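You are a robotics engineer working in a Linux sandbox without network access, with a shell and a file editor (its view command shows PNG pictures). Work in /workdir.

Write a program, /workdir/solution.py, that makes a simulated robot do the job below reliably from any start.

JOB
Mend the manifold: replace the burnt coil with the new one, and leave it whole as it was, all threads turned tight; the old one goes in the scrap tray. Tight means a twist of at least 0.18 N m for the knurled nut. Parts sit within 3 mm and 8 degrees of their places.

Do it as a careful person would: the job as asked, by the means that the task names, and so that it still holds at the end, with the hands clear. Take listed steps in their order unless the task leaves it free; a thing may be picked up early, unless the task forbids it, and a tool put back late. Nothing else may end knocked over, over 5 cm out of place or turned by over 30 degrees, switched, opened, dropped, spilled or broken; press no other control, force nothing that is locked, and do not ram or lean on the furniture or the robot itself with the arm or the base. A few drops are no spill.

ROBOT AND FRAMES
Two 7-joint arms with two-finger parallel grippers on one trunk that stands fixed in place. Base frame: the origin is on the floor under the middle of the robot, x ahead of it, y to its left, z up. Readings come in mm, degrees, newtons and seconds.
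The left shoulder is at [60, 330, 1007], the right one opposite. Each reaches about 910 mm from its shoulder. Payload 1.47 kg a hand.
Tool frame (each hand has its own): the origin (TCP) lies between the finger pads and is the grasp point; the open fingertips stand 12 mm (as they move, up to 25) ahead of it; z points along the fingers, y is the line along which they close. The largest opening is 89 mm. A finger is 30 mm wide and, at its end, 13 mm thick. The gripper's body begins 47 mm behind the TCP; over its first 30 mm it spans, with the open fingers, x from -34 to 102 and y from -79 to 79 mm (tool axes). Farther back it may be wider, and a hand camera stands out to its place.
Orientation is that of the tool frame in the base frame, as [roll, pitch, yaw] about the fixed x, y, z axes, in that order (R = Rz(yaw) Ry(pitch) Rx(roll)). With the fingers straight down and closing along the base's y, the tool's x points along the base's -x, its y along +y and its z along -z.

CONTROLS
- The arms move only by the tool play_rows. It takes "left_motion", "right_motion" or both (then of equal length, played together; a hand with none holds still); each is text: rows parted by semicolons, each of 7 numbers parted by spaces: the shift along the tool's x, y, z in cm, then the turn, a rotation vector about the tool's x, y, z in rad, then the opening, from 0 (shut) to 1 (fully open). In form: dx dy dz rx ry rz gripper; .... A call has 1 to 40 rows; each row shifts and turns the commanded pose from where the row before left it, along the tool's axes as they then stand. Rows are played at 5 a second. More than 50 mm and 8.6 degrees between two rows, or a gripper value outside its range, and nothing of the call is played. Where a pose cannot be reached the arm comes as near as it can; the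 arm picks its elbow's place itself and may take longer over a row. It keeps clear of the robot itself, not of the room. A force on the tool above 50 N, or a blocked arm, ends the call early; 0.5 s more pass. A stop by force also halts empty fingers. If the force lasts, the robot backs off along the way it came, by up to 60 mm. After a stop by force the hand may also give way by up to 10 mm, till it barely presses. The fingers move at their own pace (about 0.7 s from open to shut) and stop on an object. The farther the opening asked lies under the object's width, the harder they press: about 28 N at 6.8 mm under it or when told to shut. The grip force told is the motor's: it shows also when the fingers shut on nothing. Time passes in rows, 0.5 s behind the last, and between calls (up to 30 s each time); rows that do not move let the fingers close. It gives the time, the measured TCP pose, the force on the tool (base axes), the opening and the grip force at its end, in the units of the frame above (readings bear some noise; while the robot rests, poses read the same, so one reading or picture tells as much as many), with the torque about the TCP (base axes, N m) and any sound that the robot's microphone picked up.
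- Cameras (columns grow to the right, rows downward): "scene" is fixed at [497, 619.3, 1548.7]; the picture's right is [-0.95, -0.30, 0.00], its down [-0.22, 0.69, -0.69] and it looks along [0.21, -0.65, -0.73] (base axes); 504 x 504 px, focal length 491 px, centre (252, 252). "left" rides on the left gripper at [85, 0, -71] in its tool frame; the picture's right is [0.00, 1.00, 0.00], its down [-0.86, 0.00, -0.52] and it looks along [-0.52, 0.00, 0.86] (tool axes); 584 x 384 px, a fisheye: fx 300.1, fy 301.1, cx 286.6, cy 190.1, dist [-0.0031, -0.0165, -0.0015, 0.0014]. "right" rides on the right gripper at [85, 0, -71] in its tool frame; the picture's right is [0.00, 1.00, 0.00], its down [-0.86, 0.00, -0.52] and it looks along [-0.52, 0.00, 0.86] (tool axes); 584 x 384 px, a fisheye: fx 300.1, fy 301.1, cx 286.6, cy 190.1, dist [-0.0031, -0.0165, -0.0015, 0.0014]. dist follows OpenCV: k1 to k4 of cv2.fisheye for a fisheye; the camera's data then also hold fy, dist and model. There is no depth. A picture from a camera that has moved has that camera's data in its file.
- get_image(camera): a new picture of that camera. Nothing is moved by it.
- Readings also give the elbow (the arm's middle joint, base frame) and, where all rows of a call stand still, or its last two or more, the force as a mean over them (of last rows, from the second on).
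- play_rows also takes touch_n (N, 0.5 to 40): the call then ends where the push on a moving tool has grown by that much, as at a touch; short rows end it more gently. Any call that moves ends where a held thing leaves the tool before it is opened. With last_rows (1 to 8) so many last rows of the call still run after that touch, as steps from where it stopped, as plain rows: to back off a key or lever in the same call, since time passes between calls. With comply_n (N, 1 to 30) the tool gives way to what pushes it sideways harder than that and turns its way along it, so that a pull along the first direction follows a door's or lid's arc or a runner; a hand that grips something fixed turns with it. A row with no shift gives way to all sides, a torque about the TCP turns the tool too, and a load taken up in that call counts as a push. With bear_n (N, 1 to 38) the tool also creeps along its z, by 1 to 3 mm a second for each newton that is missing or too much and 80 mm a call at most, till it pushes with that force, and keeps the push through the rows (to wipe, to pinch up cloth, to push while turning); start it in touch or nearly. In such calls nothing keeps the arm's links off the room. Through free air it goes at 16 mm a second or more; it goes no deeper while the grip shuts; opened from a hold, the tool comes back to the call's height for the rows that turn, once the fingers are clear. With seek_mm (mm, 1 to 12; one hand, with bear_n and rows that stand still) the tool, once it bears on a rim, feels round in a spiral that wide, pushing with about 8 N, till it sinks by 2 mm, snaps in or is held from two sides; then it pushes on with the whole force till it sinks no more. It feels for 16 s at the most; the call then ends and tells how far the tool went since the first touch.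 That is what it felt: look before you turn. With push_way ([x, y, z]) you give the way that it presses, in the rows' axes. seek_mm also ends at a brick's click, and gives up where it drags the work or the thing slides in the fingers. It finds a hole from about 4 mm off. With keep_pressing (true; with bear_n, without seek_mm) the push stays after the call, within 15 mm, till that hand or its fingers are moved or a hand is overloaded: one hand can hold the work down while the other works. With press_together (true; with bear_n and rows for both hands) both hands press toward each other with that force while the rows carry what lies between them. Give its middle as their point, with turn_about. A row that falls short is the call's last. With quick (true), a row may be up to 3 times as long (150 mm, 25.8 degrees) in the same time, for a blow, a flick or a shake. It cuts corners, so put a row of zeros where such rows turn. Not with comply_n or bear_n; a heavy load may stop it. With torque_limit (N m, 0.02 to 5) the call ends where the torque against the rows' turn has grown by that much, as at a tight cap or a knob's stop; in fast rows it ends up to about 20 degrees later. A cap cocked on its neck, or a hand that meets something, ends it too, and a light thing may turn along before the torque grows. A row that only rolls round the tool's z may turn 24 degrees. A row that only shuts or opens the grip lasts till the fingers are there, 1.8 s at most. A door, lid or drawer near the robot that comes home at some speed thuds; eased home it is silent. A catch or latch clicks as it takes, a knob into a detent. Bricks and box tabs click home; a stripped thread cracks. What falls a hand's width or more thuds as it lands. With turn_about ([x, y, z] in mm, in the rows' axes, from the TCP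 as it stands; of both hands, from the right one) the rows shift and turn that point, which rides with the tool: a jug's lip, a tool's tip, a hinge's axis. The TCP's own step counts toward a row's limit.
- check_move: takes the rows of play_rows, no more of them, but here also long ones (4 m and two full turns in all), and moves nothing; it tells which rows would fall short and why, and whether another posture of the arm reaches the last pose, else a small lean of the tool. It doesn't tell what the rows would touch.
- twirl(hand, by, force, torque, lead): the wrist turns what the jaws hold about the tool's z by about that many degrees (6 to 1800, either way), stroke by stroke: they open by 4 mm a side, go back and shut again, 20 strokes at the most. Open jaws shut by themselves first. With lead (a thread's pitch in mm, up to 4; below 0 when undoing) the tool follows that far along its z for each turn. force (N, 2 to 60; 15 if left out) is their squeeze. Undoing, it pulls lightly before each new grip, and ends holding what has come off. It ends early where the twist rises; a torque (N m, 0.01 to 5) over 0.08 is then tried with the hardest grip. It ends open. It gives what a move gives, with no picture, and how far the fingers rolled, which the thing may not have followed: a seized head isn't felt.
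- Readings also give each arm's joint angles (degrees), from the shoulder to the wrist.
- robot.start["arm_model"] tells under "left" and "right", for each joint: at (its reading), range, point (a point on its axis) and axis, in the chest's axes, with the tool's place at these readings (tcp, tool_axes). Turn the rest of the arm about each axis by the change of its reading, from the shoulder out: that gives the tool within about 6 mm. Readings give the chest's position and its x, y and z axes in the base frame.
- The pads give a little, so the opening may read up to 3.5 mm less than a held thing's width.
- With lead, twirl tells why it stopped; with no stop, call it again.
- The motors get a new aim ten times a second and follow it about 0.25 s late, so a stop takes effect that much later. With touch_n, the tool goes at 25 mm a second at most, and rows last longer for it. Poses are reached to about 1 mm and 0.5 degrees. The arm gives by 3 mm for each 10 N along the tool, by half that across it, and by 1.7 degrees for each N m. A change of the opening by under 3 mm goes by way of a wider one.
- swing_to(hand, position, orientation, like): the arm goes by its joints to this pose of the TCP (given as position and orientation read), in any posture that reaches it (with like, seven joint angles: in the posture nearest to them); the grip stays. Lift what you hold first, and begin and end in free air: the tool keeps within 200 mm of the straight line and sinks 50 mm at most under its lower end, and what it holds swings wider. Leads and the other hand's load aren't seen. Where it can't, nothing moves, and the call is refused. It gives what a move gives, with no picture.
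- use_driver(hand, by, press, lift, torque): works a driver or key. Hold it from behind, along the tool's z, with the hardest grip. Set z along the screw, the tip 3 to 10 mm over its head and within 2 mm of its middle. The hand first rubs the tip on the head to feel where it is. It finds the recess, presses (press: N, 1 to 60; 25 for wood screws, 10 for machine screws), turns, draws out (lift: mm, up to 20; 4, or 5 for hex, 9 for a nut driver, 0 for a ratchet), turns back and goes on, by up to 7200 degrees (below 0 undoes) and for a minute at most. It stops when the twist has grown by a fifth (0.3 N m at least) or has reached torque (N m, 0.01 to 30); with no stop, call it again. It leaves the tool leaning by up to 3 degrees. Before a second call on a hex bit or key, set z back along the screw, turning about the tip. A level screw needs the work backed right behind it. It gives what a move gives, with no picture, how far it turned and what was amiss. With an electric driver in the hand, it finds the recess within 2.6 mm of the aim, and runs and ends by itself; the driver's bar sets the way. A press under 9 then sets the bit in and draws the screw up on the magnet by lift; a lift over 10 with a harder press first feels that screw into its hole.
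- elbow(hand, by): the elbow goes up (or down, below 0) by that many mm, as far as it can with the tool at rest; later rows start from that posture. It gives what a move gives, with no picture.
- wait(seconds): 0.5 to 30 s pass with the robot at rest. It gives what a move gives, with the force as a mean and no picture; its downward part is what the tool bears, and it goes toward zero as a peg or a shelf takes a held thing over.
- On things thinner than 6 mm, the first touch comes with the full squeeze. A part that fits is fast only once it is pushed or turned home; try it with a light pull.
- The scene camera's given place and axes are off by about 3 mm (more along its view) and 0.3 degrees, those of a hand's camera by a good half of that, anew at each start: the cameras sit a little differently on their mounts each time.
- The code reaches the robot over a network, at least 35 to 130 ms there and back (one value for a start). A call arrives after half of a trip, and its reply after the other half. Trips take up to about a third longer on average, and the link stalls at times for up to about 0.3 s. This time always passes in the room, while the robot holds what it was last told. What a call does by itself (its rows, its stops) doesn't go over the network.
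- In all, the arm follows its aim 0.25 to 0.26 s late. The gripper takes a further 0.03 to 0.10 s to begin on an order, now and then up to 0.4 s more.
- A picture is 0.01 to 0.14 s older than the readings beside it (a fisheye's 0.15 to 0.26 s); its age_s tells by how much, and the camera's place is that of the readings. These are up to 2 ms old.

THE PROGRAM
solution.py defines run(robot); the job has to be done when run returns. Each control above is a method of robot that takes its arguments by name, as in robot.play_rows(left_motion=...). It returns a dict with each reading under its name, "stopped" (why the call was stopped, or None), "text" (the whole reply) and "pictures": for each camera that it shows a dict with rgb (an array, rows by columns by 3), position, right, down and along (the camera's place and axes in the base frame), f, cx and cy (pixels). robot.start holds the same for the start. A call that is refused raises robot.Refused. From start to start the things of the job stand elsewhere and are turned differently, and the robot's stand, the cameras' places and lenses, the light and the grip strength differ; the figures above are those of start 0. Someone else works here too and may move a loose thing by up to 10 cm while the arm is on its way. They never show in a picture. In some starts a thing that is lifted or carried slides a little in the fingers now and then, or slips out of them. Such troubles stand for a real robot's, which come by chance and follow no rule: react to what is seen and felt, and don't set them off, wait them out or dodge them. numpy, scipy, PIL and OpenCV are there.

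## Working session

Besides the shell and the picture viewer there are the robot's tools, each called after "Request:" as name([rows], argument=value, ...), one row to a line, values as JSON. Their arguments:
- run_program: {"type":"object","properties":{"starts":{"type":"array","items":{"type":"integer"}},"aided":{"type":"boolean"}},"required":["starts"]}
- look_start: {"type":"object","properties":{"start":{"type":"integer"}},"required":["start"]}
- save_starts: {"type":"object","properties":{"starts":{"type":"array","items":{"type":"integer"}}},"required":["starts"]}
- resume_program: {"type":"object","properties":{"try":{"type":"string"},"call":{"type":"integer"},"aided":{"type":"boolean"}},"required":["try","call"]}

Start 0 reads:
time: 0.0
left_position: [348.0, 179.6, 1128.5]
left_orientation: [-180.0, 0.0, 180.0]
left_ft_force: [-0.2, -1.0, 1.1]
left_ft_torque: [0.01, 0.0, 0.0]
left_gripper_width: 88.7
left_grasp_force: 0.0
left_joint angles: [56.1, -30.5, -19.6, 116.6, -9.8, 92.4, -141.4]
left_elbow: [12.6, 428.7, 1283.7]
right_position: [484.9, -97.6, 1063.6]
right_orientation: [-180.0, 0.0, 179.9]
right_ft_force: [0.2, 0.3, -0.1]
right_ft_torque: [0.01, -0.02, 0.01]
right_gripper_width: 88.8
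right_grasp_force: 0.0
right_joint angles: [25.0, 0.9, 3.7, 100.0, -0.1, 79.1, -151.2]
right_elbow: [110.6, -303.9, 1298.0]
chest position: [-0.0, 0.0, 1006.9]
chest axes: [[1.0, 0.0, 0.0], [0.0, 1.0, 0.0], [0.0, 0.0, 1.0]]
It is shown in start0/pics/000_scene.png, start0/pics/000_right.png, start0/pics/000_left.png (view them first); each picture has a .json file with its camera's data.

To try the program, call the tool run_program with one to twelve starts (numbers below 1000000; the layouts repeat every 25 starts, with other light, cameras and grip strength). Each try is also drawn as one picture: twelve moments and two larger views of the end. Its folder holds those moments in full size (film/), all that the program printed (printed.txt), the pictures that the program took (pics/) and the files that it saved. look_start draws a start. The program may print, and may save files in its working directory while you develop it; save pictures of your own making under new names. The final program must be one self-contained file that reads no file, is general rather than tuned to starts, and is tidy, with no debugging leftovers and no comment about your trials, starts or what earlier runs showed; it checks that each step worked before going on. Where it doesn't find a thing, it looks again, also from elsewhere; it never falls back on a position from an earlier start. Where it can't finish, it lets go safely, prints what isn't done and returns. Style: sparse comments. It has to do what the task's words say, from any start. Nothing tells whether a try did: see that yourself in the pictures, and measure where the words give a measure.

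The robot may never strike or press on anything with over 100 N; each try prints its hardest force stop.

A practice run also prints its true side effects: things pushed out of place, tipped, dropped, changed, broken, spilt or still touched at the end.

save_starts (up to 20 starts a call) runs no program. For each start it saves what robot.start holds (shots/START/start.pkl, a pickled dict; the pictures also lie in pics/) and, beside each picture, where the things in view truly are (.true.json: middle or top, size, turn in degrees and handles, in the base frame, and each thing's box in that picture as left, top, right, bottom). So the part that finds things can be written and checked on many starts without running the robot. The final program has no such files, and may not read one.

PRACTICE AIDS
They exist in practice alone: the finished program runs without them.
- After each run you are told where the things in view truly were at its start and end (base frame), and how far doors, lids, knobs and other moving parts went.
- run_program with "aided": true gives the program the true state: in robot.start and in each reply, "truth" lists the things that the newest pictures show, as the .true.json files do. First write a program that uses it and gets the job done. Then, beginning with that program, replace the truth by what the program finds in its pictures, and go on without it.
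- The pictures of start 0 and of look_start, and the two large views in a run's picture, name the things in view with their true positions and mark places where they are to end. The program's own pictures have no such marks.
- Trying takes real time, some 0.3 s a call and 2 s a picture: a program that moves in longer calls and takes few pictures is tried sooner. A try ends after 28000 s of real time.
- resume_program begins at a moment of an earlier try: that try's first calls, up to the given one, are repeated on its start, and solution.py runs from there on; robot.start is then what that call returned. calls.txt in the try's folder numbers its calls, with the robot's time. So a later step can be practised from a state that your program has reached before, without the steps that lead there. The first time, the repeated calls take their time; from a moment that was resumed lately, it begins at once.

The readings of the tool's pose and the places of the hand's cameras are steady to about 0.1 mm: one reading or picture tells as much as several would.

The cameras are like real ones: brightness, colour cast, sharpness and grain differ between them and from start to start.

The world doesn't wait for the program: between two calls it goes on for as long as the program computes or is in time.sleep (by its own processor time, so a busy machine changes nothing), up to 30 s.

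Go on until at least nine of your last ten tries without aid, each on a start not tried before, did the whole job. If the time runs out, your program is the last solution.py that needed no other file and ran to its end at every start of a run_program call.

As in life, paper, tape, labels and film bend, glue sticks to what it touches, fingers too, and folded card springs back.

```bash
cd /workdir; ls -laR . | head -50; cat start0/pics/*.json; nproc; free -g; python3 -V; pip list 2>/dev/null
```

```text
.:
total 16
drwxr-xr-x  4 agent agent 4096 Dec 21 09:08 .
drwxr-xr-x 22 root  root  4096 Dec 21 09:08 ..
drwxr-xr-x  2 agent agent 4096 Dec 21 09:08 pics
drwxr-xr-x  3 agent agent 4096 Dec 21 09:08 start0

./pics:
total 8
drwxr-xr-x 2 agent agent 4096 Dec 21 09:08 .
drwxr-xr-x 4 agent agent 4096 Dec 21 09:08 ..

./start0:
total 12
drwxr-xr-x 3 agent agent 4096 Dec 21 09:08 .
drwxr-xr-x 4 agent agent 4096 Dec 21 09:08 ..
drwxr-xr-x 2 agent agent 4096 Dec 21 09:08 pics

./start0/pics:
total 928
drwxr-xr-x 2 agent agent   4096 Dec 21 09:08 .
drwxr-xr-x 3 agent agent   4096 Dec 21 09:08 ..
-rw-r--r-- 1 agent agent    271 Jan  1  1970 000_left.json
-rw-r--r-- 1 agent agent 286264 Jan  1  1970 000_left.png
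-rw-r--r-- 1 agent agent    272 Jan  1  1970 000_right.json
-rw-r--r-- 1 agent agent 284351 Jan  1  1970 000_right.png
-rw-r--r-- 1 agent agent    197 Jan  1  1970 000_scene.json
-rw-r--r-- 1 agent agent 354666 Jan  1  1970 000_scene.png
{"position": [262.5, 179.5, 1199.8], "right": [0.0006, 1.0, 0.0007], "down": [0.8562, -0.0008, 0.5166], "along": [0.5166, 0.0003, -0.8562], "f": 300.1, "cx": 286.6, "cy": 190.1, "fy": 301.1, "dist": [-0.0031, -0.0165, -0.0015, 0.0014], "model": "fisheye", "age_s": 0.211}{"position": [400.3, -97.6, 1134.7], "right": [0.0018, 1.0, 0.0005], "down": [0.8558, -0.0018, 0.5173], "along": [0.5173, -0.0006, -0.8558], "f": 300.1, "cx": 286.6, "cy": 190.1, "fy": 301.1, "dist": [-0.0031, -0.0165, -0.0015, 0.0014], "model": "fisheye", "age_s": 0.206}{"position": [497.0, 619.3, 1548.7], "right": [-0.9535, -0.3014, 0.0], "down": [-0.2192, 0.6936, -0.6862], "along": [0.2068, -0.6543, -0.7274], "f": 491.1, "cx": 252.0, "cy": 252.0, "age_s": 0.114}2
               total        used        free      shared  buff/cache   available
Mem:               3           0           3           0           0           3
Swap:              0           0           0
Python 3.13.15
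```

View /workdir/start0/pics/000_scene.png

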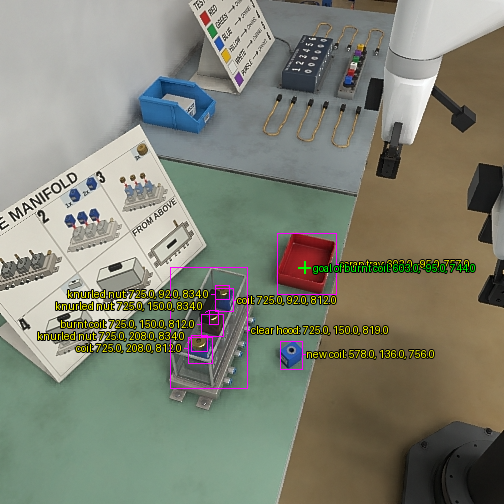

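View /workdir/start0/pics/000_right.png

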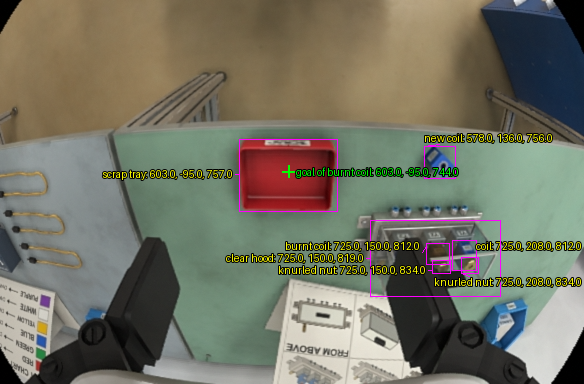

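View /workdir/start0/pics/000_left.png

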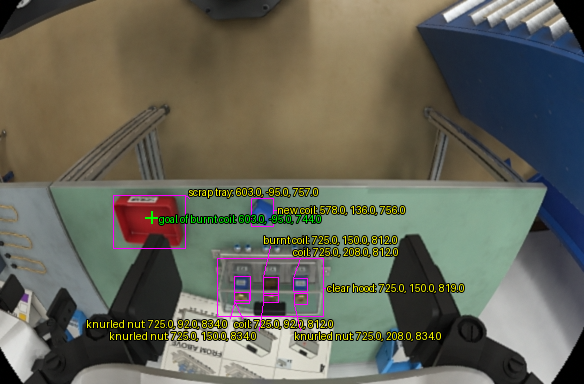

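Request:
save_starts(starts=[0,1,2,3,4,5,6,7,8,9,10,11,12,13,14,15,16,17,18,19])

```text
shots/0: start.pkl, pics/000_scene.true.json, pics/000_right.true.json, pics/000_left.true.json
shots/1: start.pkl, pics/000_scene.true.json, pics/000_right.true.json, pics/000_left.true.json
shots/2: start.pkl, pics/000_scene.true.json, pics/000_right.true.json, pics/000_left.true.json
shots/3: start.pkl, pics/000_scene.true.json, pics/000_right.true.json, pics/000_left.true.json
shots/4: start.pkl, pics/000_scene.true.json, pics/000_right.true.json, pics/000_left.true.json
shots/5: start.pkl, pics/000_scene.true.json, pics/000_right.true.json, pics/000_left.true.json
shots/6: start.pkl, pics/000_scene.true.json, pics/000_right.true.json, pics/000_left.true.json
shots/7: start.pkl, pics/000_scene.true.json, pics/000_right.true.json, pics/000_left.true.json
shots/8: start.pkl, pics/000_scene.true.json, pics/000_right.true.json, pics/000_left.true.json
shots/9: start.pkl, pics/000_scene.true.json, pics/000_right.true.json, pics/000_left.true.json
shots/10: start.pkl, pics/000_scene.true.json, pics/000_right.true.json, pics/000_left.true.json
shots/11: start.pkl, pics/000_scene.true.json, pics/000_right.true.json, pics/000_left.true.json
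shots/12: start.pkl, pics/000_scene.true.json, pics/000_right.true.json, pics/000_left.true.json
shots/13: start.pkl, pics/000_scene.true.json, pics/000_right.true.json, pics/000_left.true.json
shots/14: start.pkl, pics/000_scene.true.json, pics/000_right.true.json, pics/000_left.true.json
shots/15: start.pkl, pics/000_scene.true.json, pics/000_right.true.json, pics/000_left.true.json
shots/16: start.pkl, pics/000_scene.true.json, pics/000_right.true.json, pics/000_left.true.json
shots/17: start.pkl, pics/000_scene.true.json, pics/000_right.true.json, pics/000_left.true.json
shots/18: start.pkl, pics/000_scene.true.json, pics/000_right.true.json, pics/000_left.true.json
shots/19: start.pkl, pics/000_scene.true.json, pics/000_right.true.json, pics/000_left.true.json
```

```bash
cd /workdir; ls shots/0 shots/0/pics; cat shots/0/pics/000_scene.true.json; echo; cat shots/0/pics/000_left.true.json; python3 -c "
import pickle
s=pickle.load(open('shots/0/start.pkl','rb'))
for k,v in s.items():
    if k=='pictures':
        for c,p in v.items():
            print(c,{a:(b.shape if a=='rgb' else b) for a,b in p.items()})
    else: print(k,':',v)
import numpy, scipy, cv2, PIL
print(numpy.__version__, scipy.__version__, cv2.__version__, PIL.__version__)
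"; python3 -c "import matplotlib; print(matplotlib.__version__)"; python3 -c "import sklearn"; python3 -c "import torch"; which gcc g++
```

```text
shots/0:
pics
start.pkl

shots/0/pics:
000_left.json
000_left.png
000_left.true.json
000_right.json
000_right.png
000_right.true.json
000_scene.json
000_scene.png
000_scene.true.json
{"time_s": 0.0, "things": [{"name": "coil", "centre": [725.0, 208.0, 812.0], "size": [26.0, 34.0, 32.0], "yaw": -90.0, "tilt": 0, "foot_top_z": [796.0, 828.0], "box": [188, 337, 212, 363]}, {"name": "new coil", "centre": [578.0, 136.0, 756.0], "size": [26.0, 34.0, 32.0], "yaw": -35.0, "tilt": 0, "foot_top_z": [740.0, 772.0], "box": [280, 341, 302, 369]}, {"name": "coil", "centre": [725.0, 92.0, 812.0], "size": [26.0, 34.0, 32.0], "yaw": -90.0, "tilt": 0, "foot_top_z": [796.0, 828.0], "box": [215, 288, 233, 311]}, {"name": "clear hood", "centre": [725.0, 150.0, 819.0], "size": [191.0, 71.0, 111.0], "yaw": -90.0, "tilt": 0, "foot_top_z": [764.0, 875.0], "box": [170, 267, 247, 388]}, {"name": "knurled nut", "centre": [725.0, 208.0, 834.0], "size": [26.0, 26.0, 13.0], "yaw": -90.0, "tilt": 0, "foot_top_z": [828.0, 841.0], "box": [191, 335, 207, 351]}, {"name": "knurled nut", "centre": [725.0, 150.0, 834.0], "size": [26.0, 26.0, 13.0], "yaw": -90.0, "tilt": 0, "foot_top_z": [828.0, 841.0], "box": [209, 310, 218, 324]}, {"name": "knurled nut", "centre": [725.0, 92.0, 834.0], "size": [26.0, 26.0, 13.0], "yaw": -90.0, "tilt": 0, "foot_top_z": [828.0, 841.0], "box": [215, 285, 229, 299]}, {"name": "burnt coil", "centre": [725.0, 150.0, 812.0], "size": [26.0, 34.0, 32.0], "yaw": -90.0, "tilt": 0, "foot_top_z": [796.0, 828.0], "box": [201, 314, 223, 336]}, {"name": "scrap tray", "top": [603.0, -95.0, 744.0], "size": [116.0, 86.0], "yaw": -91.0}, {"name": "scrap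 tray", "centre": [603.0, -95.0, 757.0], "size": [130.0, 100.0, 35.0], "yaw": -91.0, "tilt": 0, "foot_top_z": [740.0, 775.0], "box": [277, 233, 336, 294]}]}
{"time_s": 0.0, "things": [{"name": "coil", "centre": [725.0, 208.0, 812.0], "size": [26.0, 34.0, 32.0], "yaw": -90.0, "tilt": 0, "foot_top_z": [796.0, 828.0], "box": [293, 278, 307, 291]}, {"name": "new coil", "centre": [578.0, 136.0, 756.0], "size": [26.0, 34.0, 32.0], "yaw": -35.0, "tilt": 0, "foot_top_z": [740.0, 772.0], "box": [251, 198, 273, 226]}, {"name": "coil", "centre": [725.0, 92.0, 812.0], "size": [26.0, 34.0, 32.0], "yaw": -90.0, "tilt": 0, "foot_top_z": [796.0, 828.0], "box": [234, 276, 250, 300]}, {"name": "clear hood", "centre": [725.0, 150.0, 819.0], "size": [191.0, 71.0, 111.0], "yaw": -90.0, "tilt": 0, "foot_top_z": [764.0, 875.0], "box": [217, 258, 323, 316]}, {"name": "knurled nut", "centre": [725.0, 208.0, 834.0], "size": [26.0, 26.0, 13.0], "yaw": -90.0, "tilt": 0, "foot_top_z": [828.0, 841.0], "box": [294, 293, 307, 304]}, {"name": "knurled nut", "centre": [725.0, 150.0, 834.0], "size": [26.0, 26.0, 13.0], "yaw": -90.0, "tilt": 0, "foot_top_z": [828.0, 841.0], "box": [263, 293, 278, 302]}, {"name": "knurled nut", "centre": [725.0, 92.0, 834.0], "size": [26.0, 26.0, 13.0], "yaw": -90.0, "tilt": 0, "foot_top_z": [828.0, 841.0], "box": [234, 292, 249, 303]}, {"name": "burnt coil", "centre": [725.0, 150.0, 812.0], "size": [26.0, 34.0, 32.0], "yaw": -90.0, "tilt": 0, "foot_top_z": [796.0, 828.0], "box": [263, 277, 278, 295]}, {"name": "scrap tray", "top": [603.0, -95.0, 744.0], "size": [116.0, 86.0], "yaw": -91.0}, {"name": "scrap tray", "centre": [603.0, -95.0, 757.0], "size": [130.0, 100.0, 35.0], "yaw": -91.0, "tilt": 0, "foot_top_z": [740.0, 775.0], "box": [113, 195, 185, 248]}]}stopped : None
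text : time: 0.0
left_position: [348.0, 179.6, 1128.5]
left_orientation: [-180.0, 0.0, 180.0]
left_ft_force: [-0.2, -1.0, 1.1]
left_ft_torque: [0.01, 0.0, 0.0]
left_gripper_width: 88.7
left_grasp_force: 0.0
left_joint angles: [56.1, -30.5, -19.6, 116.6, -9.8, 92.4, -141.4]
left_elbow: [12.6, 428.7, 1283.7]
right_position: [484.9, -97.6, 1063.6]
right_orientation: [-180.0, 0.0, 179.9]
right_ft_force: [0.2, 0.3, -0.1]
right_ft_torque: [0.01, -0.02, 0.01]
right_gripper_width: 88.8
right_grasp_force: 0.0
right_joint angles: [25.0, 0.9, 3.7, 100.0, -0.1, 79.1, -151.2]
right_elbow: [110.6, -303.9, 1298.0]
chest position: [-0.0, 0.0, 1006.9]
chest axes: [[1.0, 0.0, 0.0], [0.0, 1.0, 0.0], [0.0, 0.0, 1.0]]
time : 0.0
left_position : [348.0, 179.6, 1128.5]
left_orientation : [-180.0, 0.0, 180.0]
left_ft_force : [-0.2, -1.0, 1.1]
left_ft_torque : [0.01, 0.0, 0.0]
left_gripper_width : 88.7
left_grasp_force : 0.0
left_joint angles : [56.1, -30.5, -19.6, 116.6, -9.8, 92.4, -141.4]
left_elbow : [12.6, 428.7, 1283.7]
right_position : [484.9, -97.6, 1063.6]
right_orientation : [-180.0, 0.0, 179.9]
right_ft_force : [0.2, 0.3, -0.1]
right_ft_torque : [0.01, -0.02, 0.01]
right_gripper_width : 88.8
right_grasp_force : 0.0
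right_joint angles : [25.0, 0.9, 3.7, 100.0, -0.1, 79.1, -151.2]
right_elbow : [110.6, -303.9, 1298.0]
chest position : [-0.0, 0.0, 1006.9]
chest axes : [[1.0, 0.0, 0.0], [0.0, 1.0, 0.0], [0.0, 0.0, 1.0]]
scene {'position': array([ 497. ,  619.3, 1548.7]), 'right': array([-0.9535, -0.3014,  0.    ]), 'down': array([-0.2192,  0.6936, -0.6862]), 'along': array([ 0.2068, -0.6543, -0.7274]), 'f': 491.1, 'cx': 252.0, 'cy': 252.0, 'age_s': 0.114, 'rgb': (504, 504, 3)}
right {'position': array([ 400.3,  -97.6, 1134.7]), 'right': array([1.8e-03, 1.0e+00, 5.0e-04]), 'down': array([ 0.8558, -0.0018,  0.5173]), 'along': array([ 5.173e-01, -6.000e-04, -8.558e-01]), 'f': 300.1, 'cx': 286.6, 'cy': 190.1, 'fy': 301.1, 'dist': array([-0.0031, -0.0165, -0.0015,  0.0014]), 'model': 'fisheye', 'age_s': 0.206, 'rgb': (384, 584, 3)}
left {'position': array([ 262.5,  179.5, 1199.8]), 'right': array([6.e-04, 1.e+00, 7.e-04]), 'down': array([ 8.562e-01, -8.000e-04,  5.166e-01]), 'along': array([ 5.166e-01,  3.000e-04, -8.562e-01]), 'f': 300.1, 'cx': 286.6, 'cy': 190.1, 'fy': 301.1, 'dist': array([-0.0031, -0.0165, -0.0015,  0.0014]), 'model': 'fisheye', 'age_s': 0.211, 'rgb': (384, 584, 3)}
arm_model : {'left': {'at': [56.1, -30.5, -19.64, 116.59, -9.83, 92.42, -141.4], 'range': [[-175.0, 175.0], [-116.0, 118.0], [-175.0, 175.0], [-3.0, 181.0], [-175.0, 175.0], [-95.0, 178.0], [-175.0, 175.0]], 'point': [[60.0, 330.0, 0.0], [60.0, 330.0, 0.0], [-22.9, 453.4, 252.5], [15.5, 427.9, 277.6], [288.7, 226.8, 368.1], [288.7, 226.8, 368.1], [348.1, 179.4, 271.1]], 'axis': [[0.0, 0.0, -1.0], [0.83, 0.5578, 0.0], [0.2831, -0.4212, -0.8617], [0.6202, 0.7657, -0.1706], [-0.7809, 0.6232, -0.0417], [0.6237, 0.7816, 0.0001], [0.0004, -0.0004, 1.0]], 'slides': [False, False, False, False, False, False, False],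 'tcp': [348.0, 179.5, 121.3], 'tool_axes': [[-1.0, -0.0001, 0.0004], [-0.0001, 1.0, 0.0004], [-0.0004, 0.0004, -1.0]]}, 'right': {'at': [25.05, 0.9, 3.69, 100.01, -0.06, 79.07, -151.16], 'range': [[-175.0, 175.0], [-116.0, 118.0], [-175.0, 175.0], [-3.0, 181.0], [-175.0, 175.0], [-95.0, 178.0], [-175.0, 175.0]], 'point': [[60.0, -330.0, 0.0], [60.0, -330.0, 0.0], [64.2, -328.1, 293.0], [110.2, -302.8, 292.1], [418.0, -134.1, 303.5], [418.0, -134.1, 303.5], [484.6, -97.5, 206.5]], 'axis': [[0.0, 0.0, 1.0], [-0.4234, 0.906, 0.0], [0.0142, 0.0067, 0.9999], [-0.4808, 0.8768, 0.001], [0.8609, 0.4723, -0.1892], [-0.4809, 0.8768, 0.0001], [0.0004, 0.0003, -1.0]], 'slides': [False, False, False, False, False, False, False], 'tcp': [484.7, -97.5, 56.7], 'tool_axes': [[-1.0, 0.0015, -0.0003], [0.0015, 1.0, 0.0003], [0.0004, 0.0003, -1.0]]}}
2.3.5 1.16.1 4.12.0 12.3.0Traceback (most recent call last):
  File "<string>", line 1, in <module>
    import matplotlib; print(matplotlib.__version__)
    ^^^^^^^^^^^^^^^^^
ModuleNotFoundError: No module named 'matplotlib'
Traceback (most recent call last):
  File "<string>", line 1, in <module>
    import sklearn
ModuleNotFoundError: No module named 'sklearn'
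Traceback (most recent call last):
  File "<string>", line 1, in <module>
    import torch
ModuleNotFoundError: No module named 'torch'
which: no gcc in (/usr/local/sbin:/usr/local/bin:/usr/sbin:/usr/bin:/sbin:/bin)
which: no g++ in (/usr/local/sbin:/usr/local/bin:/usr/sbin:/usr/bin:/sbin:/bin)
```

Request:
save_starts(starts=[20,21,22,23,24])

```text
shots/20: start.pkl, pics/000_scene.true.json, pics/000_right.true.json, pics/000_left.true.json
shots/21: start.pkl, pics/000_scene.true.json, pics/000_right.true.json, pics/000_left.true.json
shots/22: start.pkl, pics/000_scene.true.json, pics/000_right.true.json, pics/000_left.true.json
shots/23: start.pkl, pics/000_scene.true.json, pics/000_right.true.json, pics/000_left.true.json
shots/24: start.pkl, pics/000_scene.true.json, pics/000_right.true.json, pics/000_left.true.json
```

```bash
cd /workdir; mkdir -p dev; cat > dev/summ.py <<'E'
import json,pickle,numpy as np
for s in range(25):
    T={}
    for c in ['scene','left','right']:
        for t in json.load(open(f'shots/{s}/pics/000_{c}.true.json'))['things']:
            if 'centre' in t: T[(t['name'],tuple(t['centre']))]=t
    st=pickle.load(open(f'shots/{s}/start.pkl','rb'))
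    print('---',s,st['left_position'],st['right_position'],st['chest position'],st['pictures']['scene']['position'],st['pictures']['scene']['along'])
    for k,t in sorted(T.items()):
        if k[0] in('knurled nut',):continue
        print('   ',t['name'],t['centre'],t['size'],t['yaw'])
E
python3 dev/summ.py
python3 -c "
from PIL import Image
for k in range(3):
    im=Image.new('RGB',(504*3,504*3))
    for i in range(9):
        s=k*9+i
        if s<25: im.paste(Image.open(f'shots/{s}/pics/000_scene.png'),(504*(i%3),504*(i//3)))
    im.save(f'dev/sc{k}.png')
"
```

```text
--- 0 [348.0, 179.6, 1128.5] [484.9, -97.6, 1063.6] [-0.0, 0.0, 1006.9] [ 497.   619.3 1548.7] [ 0.2068 -0.6543 -0.7274]
    burnt coil [725.0, 150.0, 812.0] [26.0, 34.0, 32.0] -90.0
    clear hood [725.0, 150.0, 819.0] [191.0, 71.0, 111.0] -90.0
    coil [725.0, 92.0, 812.0] [26.0, 34.0, 32.0] -90.0
    coil [725.0, 208.0, 812.0] [26.0, 34.0, 32.0] -90.0
    new coil [578.0, 136.0, 756.0] [26.0, 34.0, 32.0] -35.0
    scrap tray [603.0, -95.0, 757.0] [130.0, 100.0, 35.0] -91.0
--- 1 [397.1, 237.4, 1077.5] [443.5, -132.0, 1035.1] [-0.1, 0.0, 1007.1] [ 480.7 -377.6 1585.1] [ 0.1893  0.5219 -0.8317]
    burnt coil [675.0, 150.0, 812.0] [26.0, 34.0, 32.0] -90.0
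    clear hood [675.0, 150.0, 819.0] [191.0, 71.0, 111.0] -90.0
    coil [675.0, 92.0, 812.0] [26.0, 34.0, 32.0] -90.0
    coil [675.0, 208.0, 812.0] [26.0, 34.0, 32.0] -90.0
    new coil [724.0, 350.0, 756.0] [26.0, 34.0, 32.0] 73.0
    scrap tray [638.0, -126.0, 757.0] [130.0, 100.0, 35.0] -60.0
--- 2 [409.9, 290.5, 1088.2] [441.2, -140.1, 1046.7] [0.0, -0.0, 1006.9] [ 336.3  694.  1474.5] [ 0.4834 -0.5935 -0.6435]
    burnt coil [725.0, 150.0, 812.0] [26.0, 34.0, 32.0] -90.0
    clear hood [725.0, 150.0, 819.0] [191.0, 71.0, 111.0] -90.0
    coil [725.0, 92.0, 812.0] [26.0, 34.0, 32.0] -90.0
    coil [725.0, 208.0, 812.0] [26.0, 34.0, 32.0] -90.0
    new coil [733.0, 338.0, 756.0] [26.0, 34.0, 32.0] 124.0
    scrap tray [719.0, -103.0, 757.0] [130.0, 100.0, 35.0] -66.0
--- 3 [440.3, 435.0, 1049.9] [547.7, -53.3, 1046.0] [0.1, -0.0, 1007.1] [ 484.1  109.4 1705.4] [ 0.2086  0.0789 -0.9748]
    burnt coil [675.0, 250.0, 812.0] [26.0, 34.0, 32.0] -90.0
    clear hood [675.0, 250.0, 819.0] [191.0, 71.0, 111.0] -90.0
    coil [675.0, 192.0, 812.0] [26.0, 34.0, 32.0] -90.0
    coil [675.0, 308.0, 812.0] [26.0, 34.0, 32.0] -90.0
    new coil [748.0, 466.0, 756.0] [26.0, 34.0, 32.0] 102.0
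    scrap tray [711.0, 17.0, 757.0] [130.0, 100.0, 35.0] -60.0
--- 4 [453.6, 232.3, 1027.5] [422.4, -188.8, 1038.9] [-0.0, -0.2, 1007.1] [ 465.   564.2 1538.8] [ 0.3758 -0.6077 -0.6996]
    burnt coil [675.0, 50.0, 812.0] [26.0, 34.0, 32.0] -90.0
    clear hood [675.0, 50.0, 819.0] [191.0, 71.0, 111.0] -90.0
    coil [675.0, -8.0, 812.0] [26.0, 34.0, 32.0] -90.0
    coil [675.0, 108.0, 812.0] [26.0, 34.0, 32.0] -90.0
    new coil [577.0, -2.0, 756.0] [26.0, 34.0, 32.0] 166.0
    scrap tray [721.0, -255.0, 757.0] [130.0, 100.0, 35.0] -73.0
--- 5 [420.2, 193.4, 1028.0] [416.4, -202.0, 1038.3] [0.0, 0.1, 1007.0] [ 487.3  515.3 1561.6] [ 0.2403 -0.6226 -0.7447]
    burnt coil [675.0, 50.0, 812.0] [26.0, 34.0, 32.0] -90.0
    clear hood [675.0, 50.0, 819.0] [191.0, 71.0, 111.0] -90.0
    coil [675.0, -8.0, 812.0] [26.0, 34.0, 32.0] -90.0
    coil [675.0, 108.0, 812.0] [26.0, 34.0, 32.0] -90.0
    new coil [542.0, 93.0, 756.0] [26.0, 34.0, 32.0] 98.0
    scrap tray [685.0, -224.0, 757.0] [130.0, 100.0, 35.0] -120.0
--- 6 [420.0, 194.2, 1065.4] [436.1, -154.6, 1031.4] [-0.0, 0.0, 1006.8] [ 437.3 -562.8 1455.1] [ 0.326   0.6504 -0.6861]
    burnt coil [675.0, 50.0, 812.0] [26.0, 34.0, 32.0] -90.0
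    clear hood [675.0, 50.0, 819.0] [191.0, 71.0, 111.0] -90.0
    coil [675.0, -8.0, 812.0] [26.0, 34.0, 32.0] -90.0
    coil [675.0, 108.0, 812.0] [26.0, 34.0, 32.0] -90.0
    new coil [643.0, 332.0, 756.0] [26.0, 34.0, 32.0] -46.0
    scrap tray [736.0, -207.0, 757.0] [130.0, 100.0, 35.0] -80.0
--- 7 [354.9, 165.9, 1114.8] [368.8, -131.5, 1104.2] [-0.0, -0.1, 1007.0] [  45.1  860.3 1688.2] [ 0.4868 -0.6024 -0.6326]
    burnt coil [675.0, 100.0, 812.0] [26.0, 34.0, 32.0] -90.0
    clear hood [675.0, 100.0, 819.0] [191.0, 71.0, 111.0] -90.0
    coil [675.0, 42.0, 812.0] [26.0, 34.0, 32.0] -90.0
    coil [675.0, 158.0, 812.0] [26.0, 34.0, 32.0] -90.0
    new coil [699.0, 398.0, 756.0] [26.0, 34.0, 32.0] -61.0
--- 8 [386.6, 254.1, 1084.1] [438.6, -147.6, 1036.4] [0.1, -0.1, 1006.9] [ 376.4  510.8 1548.4] [ 0.4211 -0.4899 -0.7634]
    burnt coil [675.0, 150.0, 812.0] [26.0, 34.0, 32.0] -90.0
    clear hood [675.0, 150.0, 819.0] [191.0, 71.0, 111.0] -90.0
    coil [675.0, 92.0, 812.0] [26.0, 34.0, 32.0] -90.0
    coil [675.0, 208.0, 812.0] [26.0, 34.0, 32.0] -90.0
    new coil [537.0, 152.0, 756.0] [26.0, 34.0, 32.0] 39.0
    scrap tray [692.0, -151.0, 757.0] [130.0, 100.0, 35.0] -53.0
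--- 9 [441.3, 270.3, 1027.6] [370.4, -127.0, 1082.7] [-0.2, 0.1, 1007.0] [ 243.8 -590.4 1437.6] [ 0.3779  0.6798 -0.6285]
    burnt coil [675.0, 100.0, 812.0] [26.0, 34.0, 32.0] -90.0
    clear hood [675.0, 100.0, 819.0] [191.0, 71.0, 111.0] -90.0
    coil [675.0, 42.0, 812.0] [26.0, 34.0, 32.0] -90.0
    coil [675.0, 158.0, 812.0] [26.0, 34.0, 32.0] -90.0
    new coil [537.0, 117.0, 756.0] [26.0, 34.0, 32.0] -23.0
    scrap tray [585.0, -195.0, 757.0] [130.0, 100.0, 35.0] -67.0
--- 10 [414.6, 205.8, 1029.8] [440.8, -140.6, 1055.4] [0.1, 0.0, 1007.1] [ 482.9  515.5 1611.3] [ 0.3149 -0.4606 -0.8299]
    burnt coil [675.0, 100.0, 812.0] [26.0, 34.0, 32.0] -90.0
    clear hood [675.0, 100.0, 819.0] [191.0, 71.0, 111.0] -90.0
    coil [675.0, 42.0, 812.0] [26.0, 34.0, 32.0] -90.0
    coil [675.0, 158.0, 812.0] [26.0, 34.0, 32.0] -90.0
    new coil [627.0, 296.0, 756.0] [26.0, 34.0, 32.0] -108.0
    scrap tray [667.0, -191.0, 757.0] [130.0, 100.0, 35.0] -72.0
--- 11 [426.5, 179.6, 1030.1] [413.5, -208.1, 1073.7] [0.1, -0.0, 1007.0] [-231.4 -476.2 1530.5] [ 0.7223  0.4404 -0.5332]
    burnt coil [675.0, 50.0, 812.0] [26.0, 34.0, 32.0] -90.0
    clear hood [675.0, 50.0, 819.0] [191.0, 71.0, 111.0] -90.0
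    coil [675.0, -8.0, 812.0] [26.0, 34.0, 32.0] -90.0
    coil [675.0, 108.0, 812.0] [26.0, 34.0, 32.0] -90.0
    new coil [568.0, 240.0, 756.0] [26.0, 34.0, 32.0] 71.0
    scrap tray [593.0, -175.0, 757.0] [130.0, 100.0, 35.0] -122.0
--- 12 [376.4, 336.3, 1116.7] [386.5, -64.9, 1120.2] [-0.1, 0.0, 1006.9] [ 431.2 -265.4 1617.9] [ 0.195   0.5458 -0.8149]
    burnt coil [675.0, 250.0, 812.0] [26.0, 34.0, 32.0] -90.0
    clear hood [675.0, 250.0, 819.0] [191.0, 71.0, 111.0] -90.0
    coil [675.0, 192.0, 812.0] [26.0, 34.0, 32.0] -90.0
    coil [675.0, 308.0, 812.0] [26.0, 34.0, 32.0] -90.0
    new coil [571.0, 393.0, 756.0] [26.0, 34.0, 32.0] -126.0
--- 13 [325.9, 217.3, 1129.3] [380.1, -93.7, 1096.9] [0.1, 0.1, 1007.1] [ 297.3  676.2 1412.6] [ 0.4158 -0.6827 -0.6008]
    burnt coil [675.0, 150.0, 812.0] [26.0, 34.0, 32.0] -90.0
    clear hood [675.0, 150.0, 819.0] [191.0, 71.0, 111.0] -90.0
    coil [675.0, 92.0, 812.0] [26.0, 34.0, 32.0] -90.0
    coil [675.0, 208.0, 812.0] [26.0, 34.0, 32.0] -90.0
    new coil [746.0, 341.0, 756.0] [26.0, 34.0, 32.0] 162.0
--- 14 [339.7, 314.6, 1117.0] [387.6, -54.6, 1107.4] [-0.0, 0.1, 1007.0] [ 365.8  674.8 1503.6] [ 0.3291 -0.6112 -0.7198]
    burnt coil [675.0, 250.0, 812.0] [26.0, 34.0, 32.0] -90.0
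    clear hood [675.0, 250.0, 819.0] [191.0, 71.0, 111.0] -90.0
    coil [675.0, 192.0, 812.0] [26.0, 34.0, 32.0] -90.0
    coil [675.0, 308.0, 812.0] [26.0, 34.0, 32.0] -90.0
    new coil [579.0, 341.0, 756.0] [26.0, 34.0, 32.0] 17.0
--- 15 [353.7, 298.1, 1118.5] [379.0, -98.7, 1068.6] [0.0, -0.0, 1007.0] [ 216.1  679.2 1377.8] [ 0.462  -0.6746 -0.5758]
    burnt coil [725.0, 200.0, 812.0] [26.0, 34.0, 32.0] -90.0
    clear hood [725.0, 200.0, 819.0] [191.0, 71.0, 111.0] -90.0
    coil [725.0, 142.0, 812.0] [26.0, 34.0, 32.0] -90.0
    coil [725.0, 258.0, 812.0] [26.0, 34.0, 32.0] -90.0
    new coil [622.0, 355.0, 756.0] [26.0, 34.0, 32.0] -142.0
    scrap tray [631.0, -31.0, 757.0] [130.0, 100.0, 35.0] -64.0
--- 16 [395.4, 354.0, 1092.6] [390.5, -27.8, 1059.6] [-0.1, 0.0, 1006.9] [  31.4  755.2 1726.3] [ 0.5607 -0.4442 -0.6988]
    burnt coil [725.0, 250.0, 812.0] [26.0, 34.0, 32.0] -90.0
    clear hood [725.0, 250.0, 819.0] [191.0, 71.0, 111.0] -90.0
    coil [725.0, 192.0, 812.0] [26.0, 34.0, 32.0] -90.0
    coil [725.0, 308.0, 812.0] [26.0, 34.0, 32.0] -90.0
    new coil [835.0, 241.0, 756.0] [26.0, 34.0, 32.0] -69.0
    scrap tray [604.0, 310.0, 757.0] [130.0, 100.0, 35.0] -78.0
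--- 17 [352.5, 170.5, 1104.4] [436.4, -154.3, 1061.7] [0.0, -0.1, 1007.1] [ 383.4  557.  1618.8] [ 0.3382 -0.4833 -0.8075]
    burnt coil [675.0, 150.0, 812.0] [26.0, 34.0, 32.0] -90.0
    clear hood [675.0, 150.0, 819.0] [191.0, 71.0, 111.0] -90.0
    coil [675.0, 92.0, 812.0] [26.0, 34.0, 32.0] -90.0
    coil [675.0, 208.0, 812.0] [26.0, 34.0, 32.0] -90.0
    new coil [520.0, 314.0, 756.0] [26.0, 34.0, 32.0] 3.0
--- 18 [418.1, 199.0, 1040.9] [442.0, -136.3, 1055.2] [-0.1, -0.0, 1007.0] [ 413.2  721.9 1403.3] [ 0.3231 -0.7221 -0.6118]
    burnt coil [675.0, 150.0, 812.0] [26.0, 34.0, 32.0] -90.0
    clear hood [675.0, 150.0, 819.0] [191.0, 71.0, 111.0] -90.0
    coil [675.0, 92.0, 812.0] [26.0, 34.0, 32.0] -90.0
    coil [675.0, 208.0, 812.0] [26.0, 34.0, 32.0] -90.0
    new coil [545.0, 257.0, 756.0] [26.0, 34.0, 32.0] 77.0
    scrap tray [646.0, -123.0, 757.0] [130.0, 100.0, 35.0] -107.0
--- 19 [437.3, 151.8, 1063.4] [422.3, -189.4, 1056.4] [0.1, -0.1, 1007.1] [ 463.2 -534.8 1508.2] [ 0.2509  0.6174 -0.7456]
    burnt coil [675.0, 50.0, 812.0] [26.0, 34.0, 32.0] -90.0
    clear hood [675.0, 50.0, 819.0] [191.0, 71.0, 111.0] -90.0
    coil [675.0, -8.0, 812.0] [26.0, 34.0, 32.0] -90.0
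    coil [675.0, 108.0, 812.0] [26.0, 34.0, 32.0] -90.0
    new coil [600.0, 348.0, 756.0] [26.0, 34.0, 32.0] -128.0
    scrap tray [662.0, -195.0, 757.0] [130.0, 100.0, 35.0] -84.0
--- 20 [431.6, 167.0, 1069.3] [418.7, -197.0, 1073.2] [0.1, -0.1, 1007.0] [ 404.6  509.  1467.5] [ 0.3711 -0.5744 -0.7296]
    burnt coil [675.0, 50.0, 812.0] [26.0, 34.0, 32.0] -90.0
    clear hood [675.0, 50.0, 819.0] [191.0, 71.0, 111.0] -90.0
    coil [675.0, -8.0, 812.0] [26.0, 34.0, 32.0] -90.0
    coil [675.0, 108.0, 812.0] [26.0, 34.0, 32.0] -90.0
    new coil [543.0, 210.0, 756.0] [26.0, 34.0, 32.0] -125.0
    scrap tray [719.0, -196.0, 757.0] [130.0, 100.0, 35.0] -81.0
--- 21 [383.2, 259.7, 1125.4] [378.6, -100.1, 1060.2] [0.0, -0.1, 1007.0] [ 317.3  837.3 1859.7] [ 0.3273 -0.5378 -0.777 ]
    burnt coil [675.0, 150.0, 812.0] [26.0, 34.0, 32.0] -90.0
    clear hood [675.0, 150.0, 819.0] [191.0, 71.0, 111.0] -90.0
    coil [675.0, 92.0, 812.0] [26.0, 34.0, 32.0] -90.0
    coil [675.0, 208.0, 812.0] [26.0, 34.0, 32.0] -90.0
    new coil [715.0, 340.0, 756.0] [26.0, 34.0, 32.0] -80.0
    scrap tray [599.0, -58.0, 757.0] [130.0, 100.0, 35.0] -128.0
--- 22 [377.8, 314.7, 1116.9] [383.3, -79.3, 1106.1] [0.1, -0.0, 1006.8] [ 459.7  823.2 1482.8] [ 0.3    -0.6449 -0.703 ]
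    burnt coil [725.0, 200.0, 812.0] [26.0, 34.0, 32.0] -90.0
    clear hood [725.0, 200.0, 819.0] [191.0, 71.0, 111.0] -90.0
    coil [725.0, 142.0, 812.0] [26.0, 34.0, 32.0] -90.0
    coil [725.0, 258.0, 812.0] [26.0, 34.0, 32.0] -90.0
    new coil [574.0, 475.0, 756.0] [26.0, 34.0, 32.0] -161.0
    scrap tray [637.0, -69.0, 757.0] [130.0, 100.0, 35.0] -102.0
--- 23 [425.7, 181.1, 1037.3] [376.2, -108.9, 1072.1] [0.2, 0.1, 1007.1] [ 208.5 -668.1 1798.8] [ 0.4031  0.5419 -0.7374]
    burnt coil [675.0, 100.0, 812.0] [26.0, 34.0, 32.0] -90.0
    clear hood [675.0, 100.0, 819.0] [191.0, 71.0, 111.0] -90.0
    coil [675.0, 42.0, 812.0] [26.0, 34.0, 32.0] -90.0
    coil [675.0, 158.0, 812.0] [26.0, 34.0, 32.0] -90.0
    new coil [722.0, 354.0, 756.0] [26.0, 34.0, 32.0] 54.0
--- 24 [418.3, 198.1, 1029.5] [428.8, -174.2, 1043.7] [-0.2, -0.1, 1007.1] [ 370.5  594.5 1335.8] [ 0.4631 -0.7263 -0.5079]
    burnt coil [675.0, 50.0, 812.0] [26.0, 34.0, 32.0] -90.0
    clear hood [675.0, 50.0, 819.0] [191.0, 71.0, 111.0] -90.0
    coil [675.0, -8.0, 812.0] [26.0, 34.0, 32.0] -90.0
    coil [675.0, 108.0, 812.0] [26.0, 34.0, 32.0] -90.0
    new coil [547.0, -4.0, 756.0] [26.0, 34.0, 32.0] -78.0
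    scrap tray [664.0, -166.0, 757.0] [130.0, 100.0, 35.0] -89.0
```

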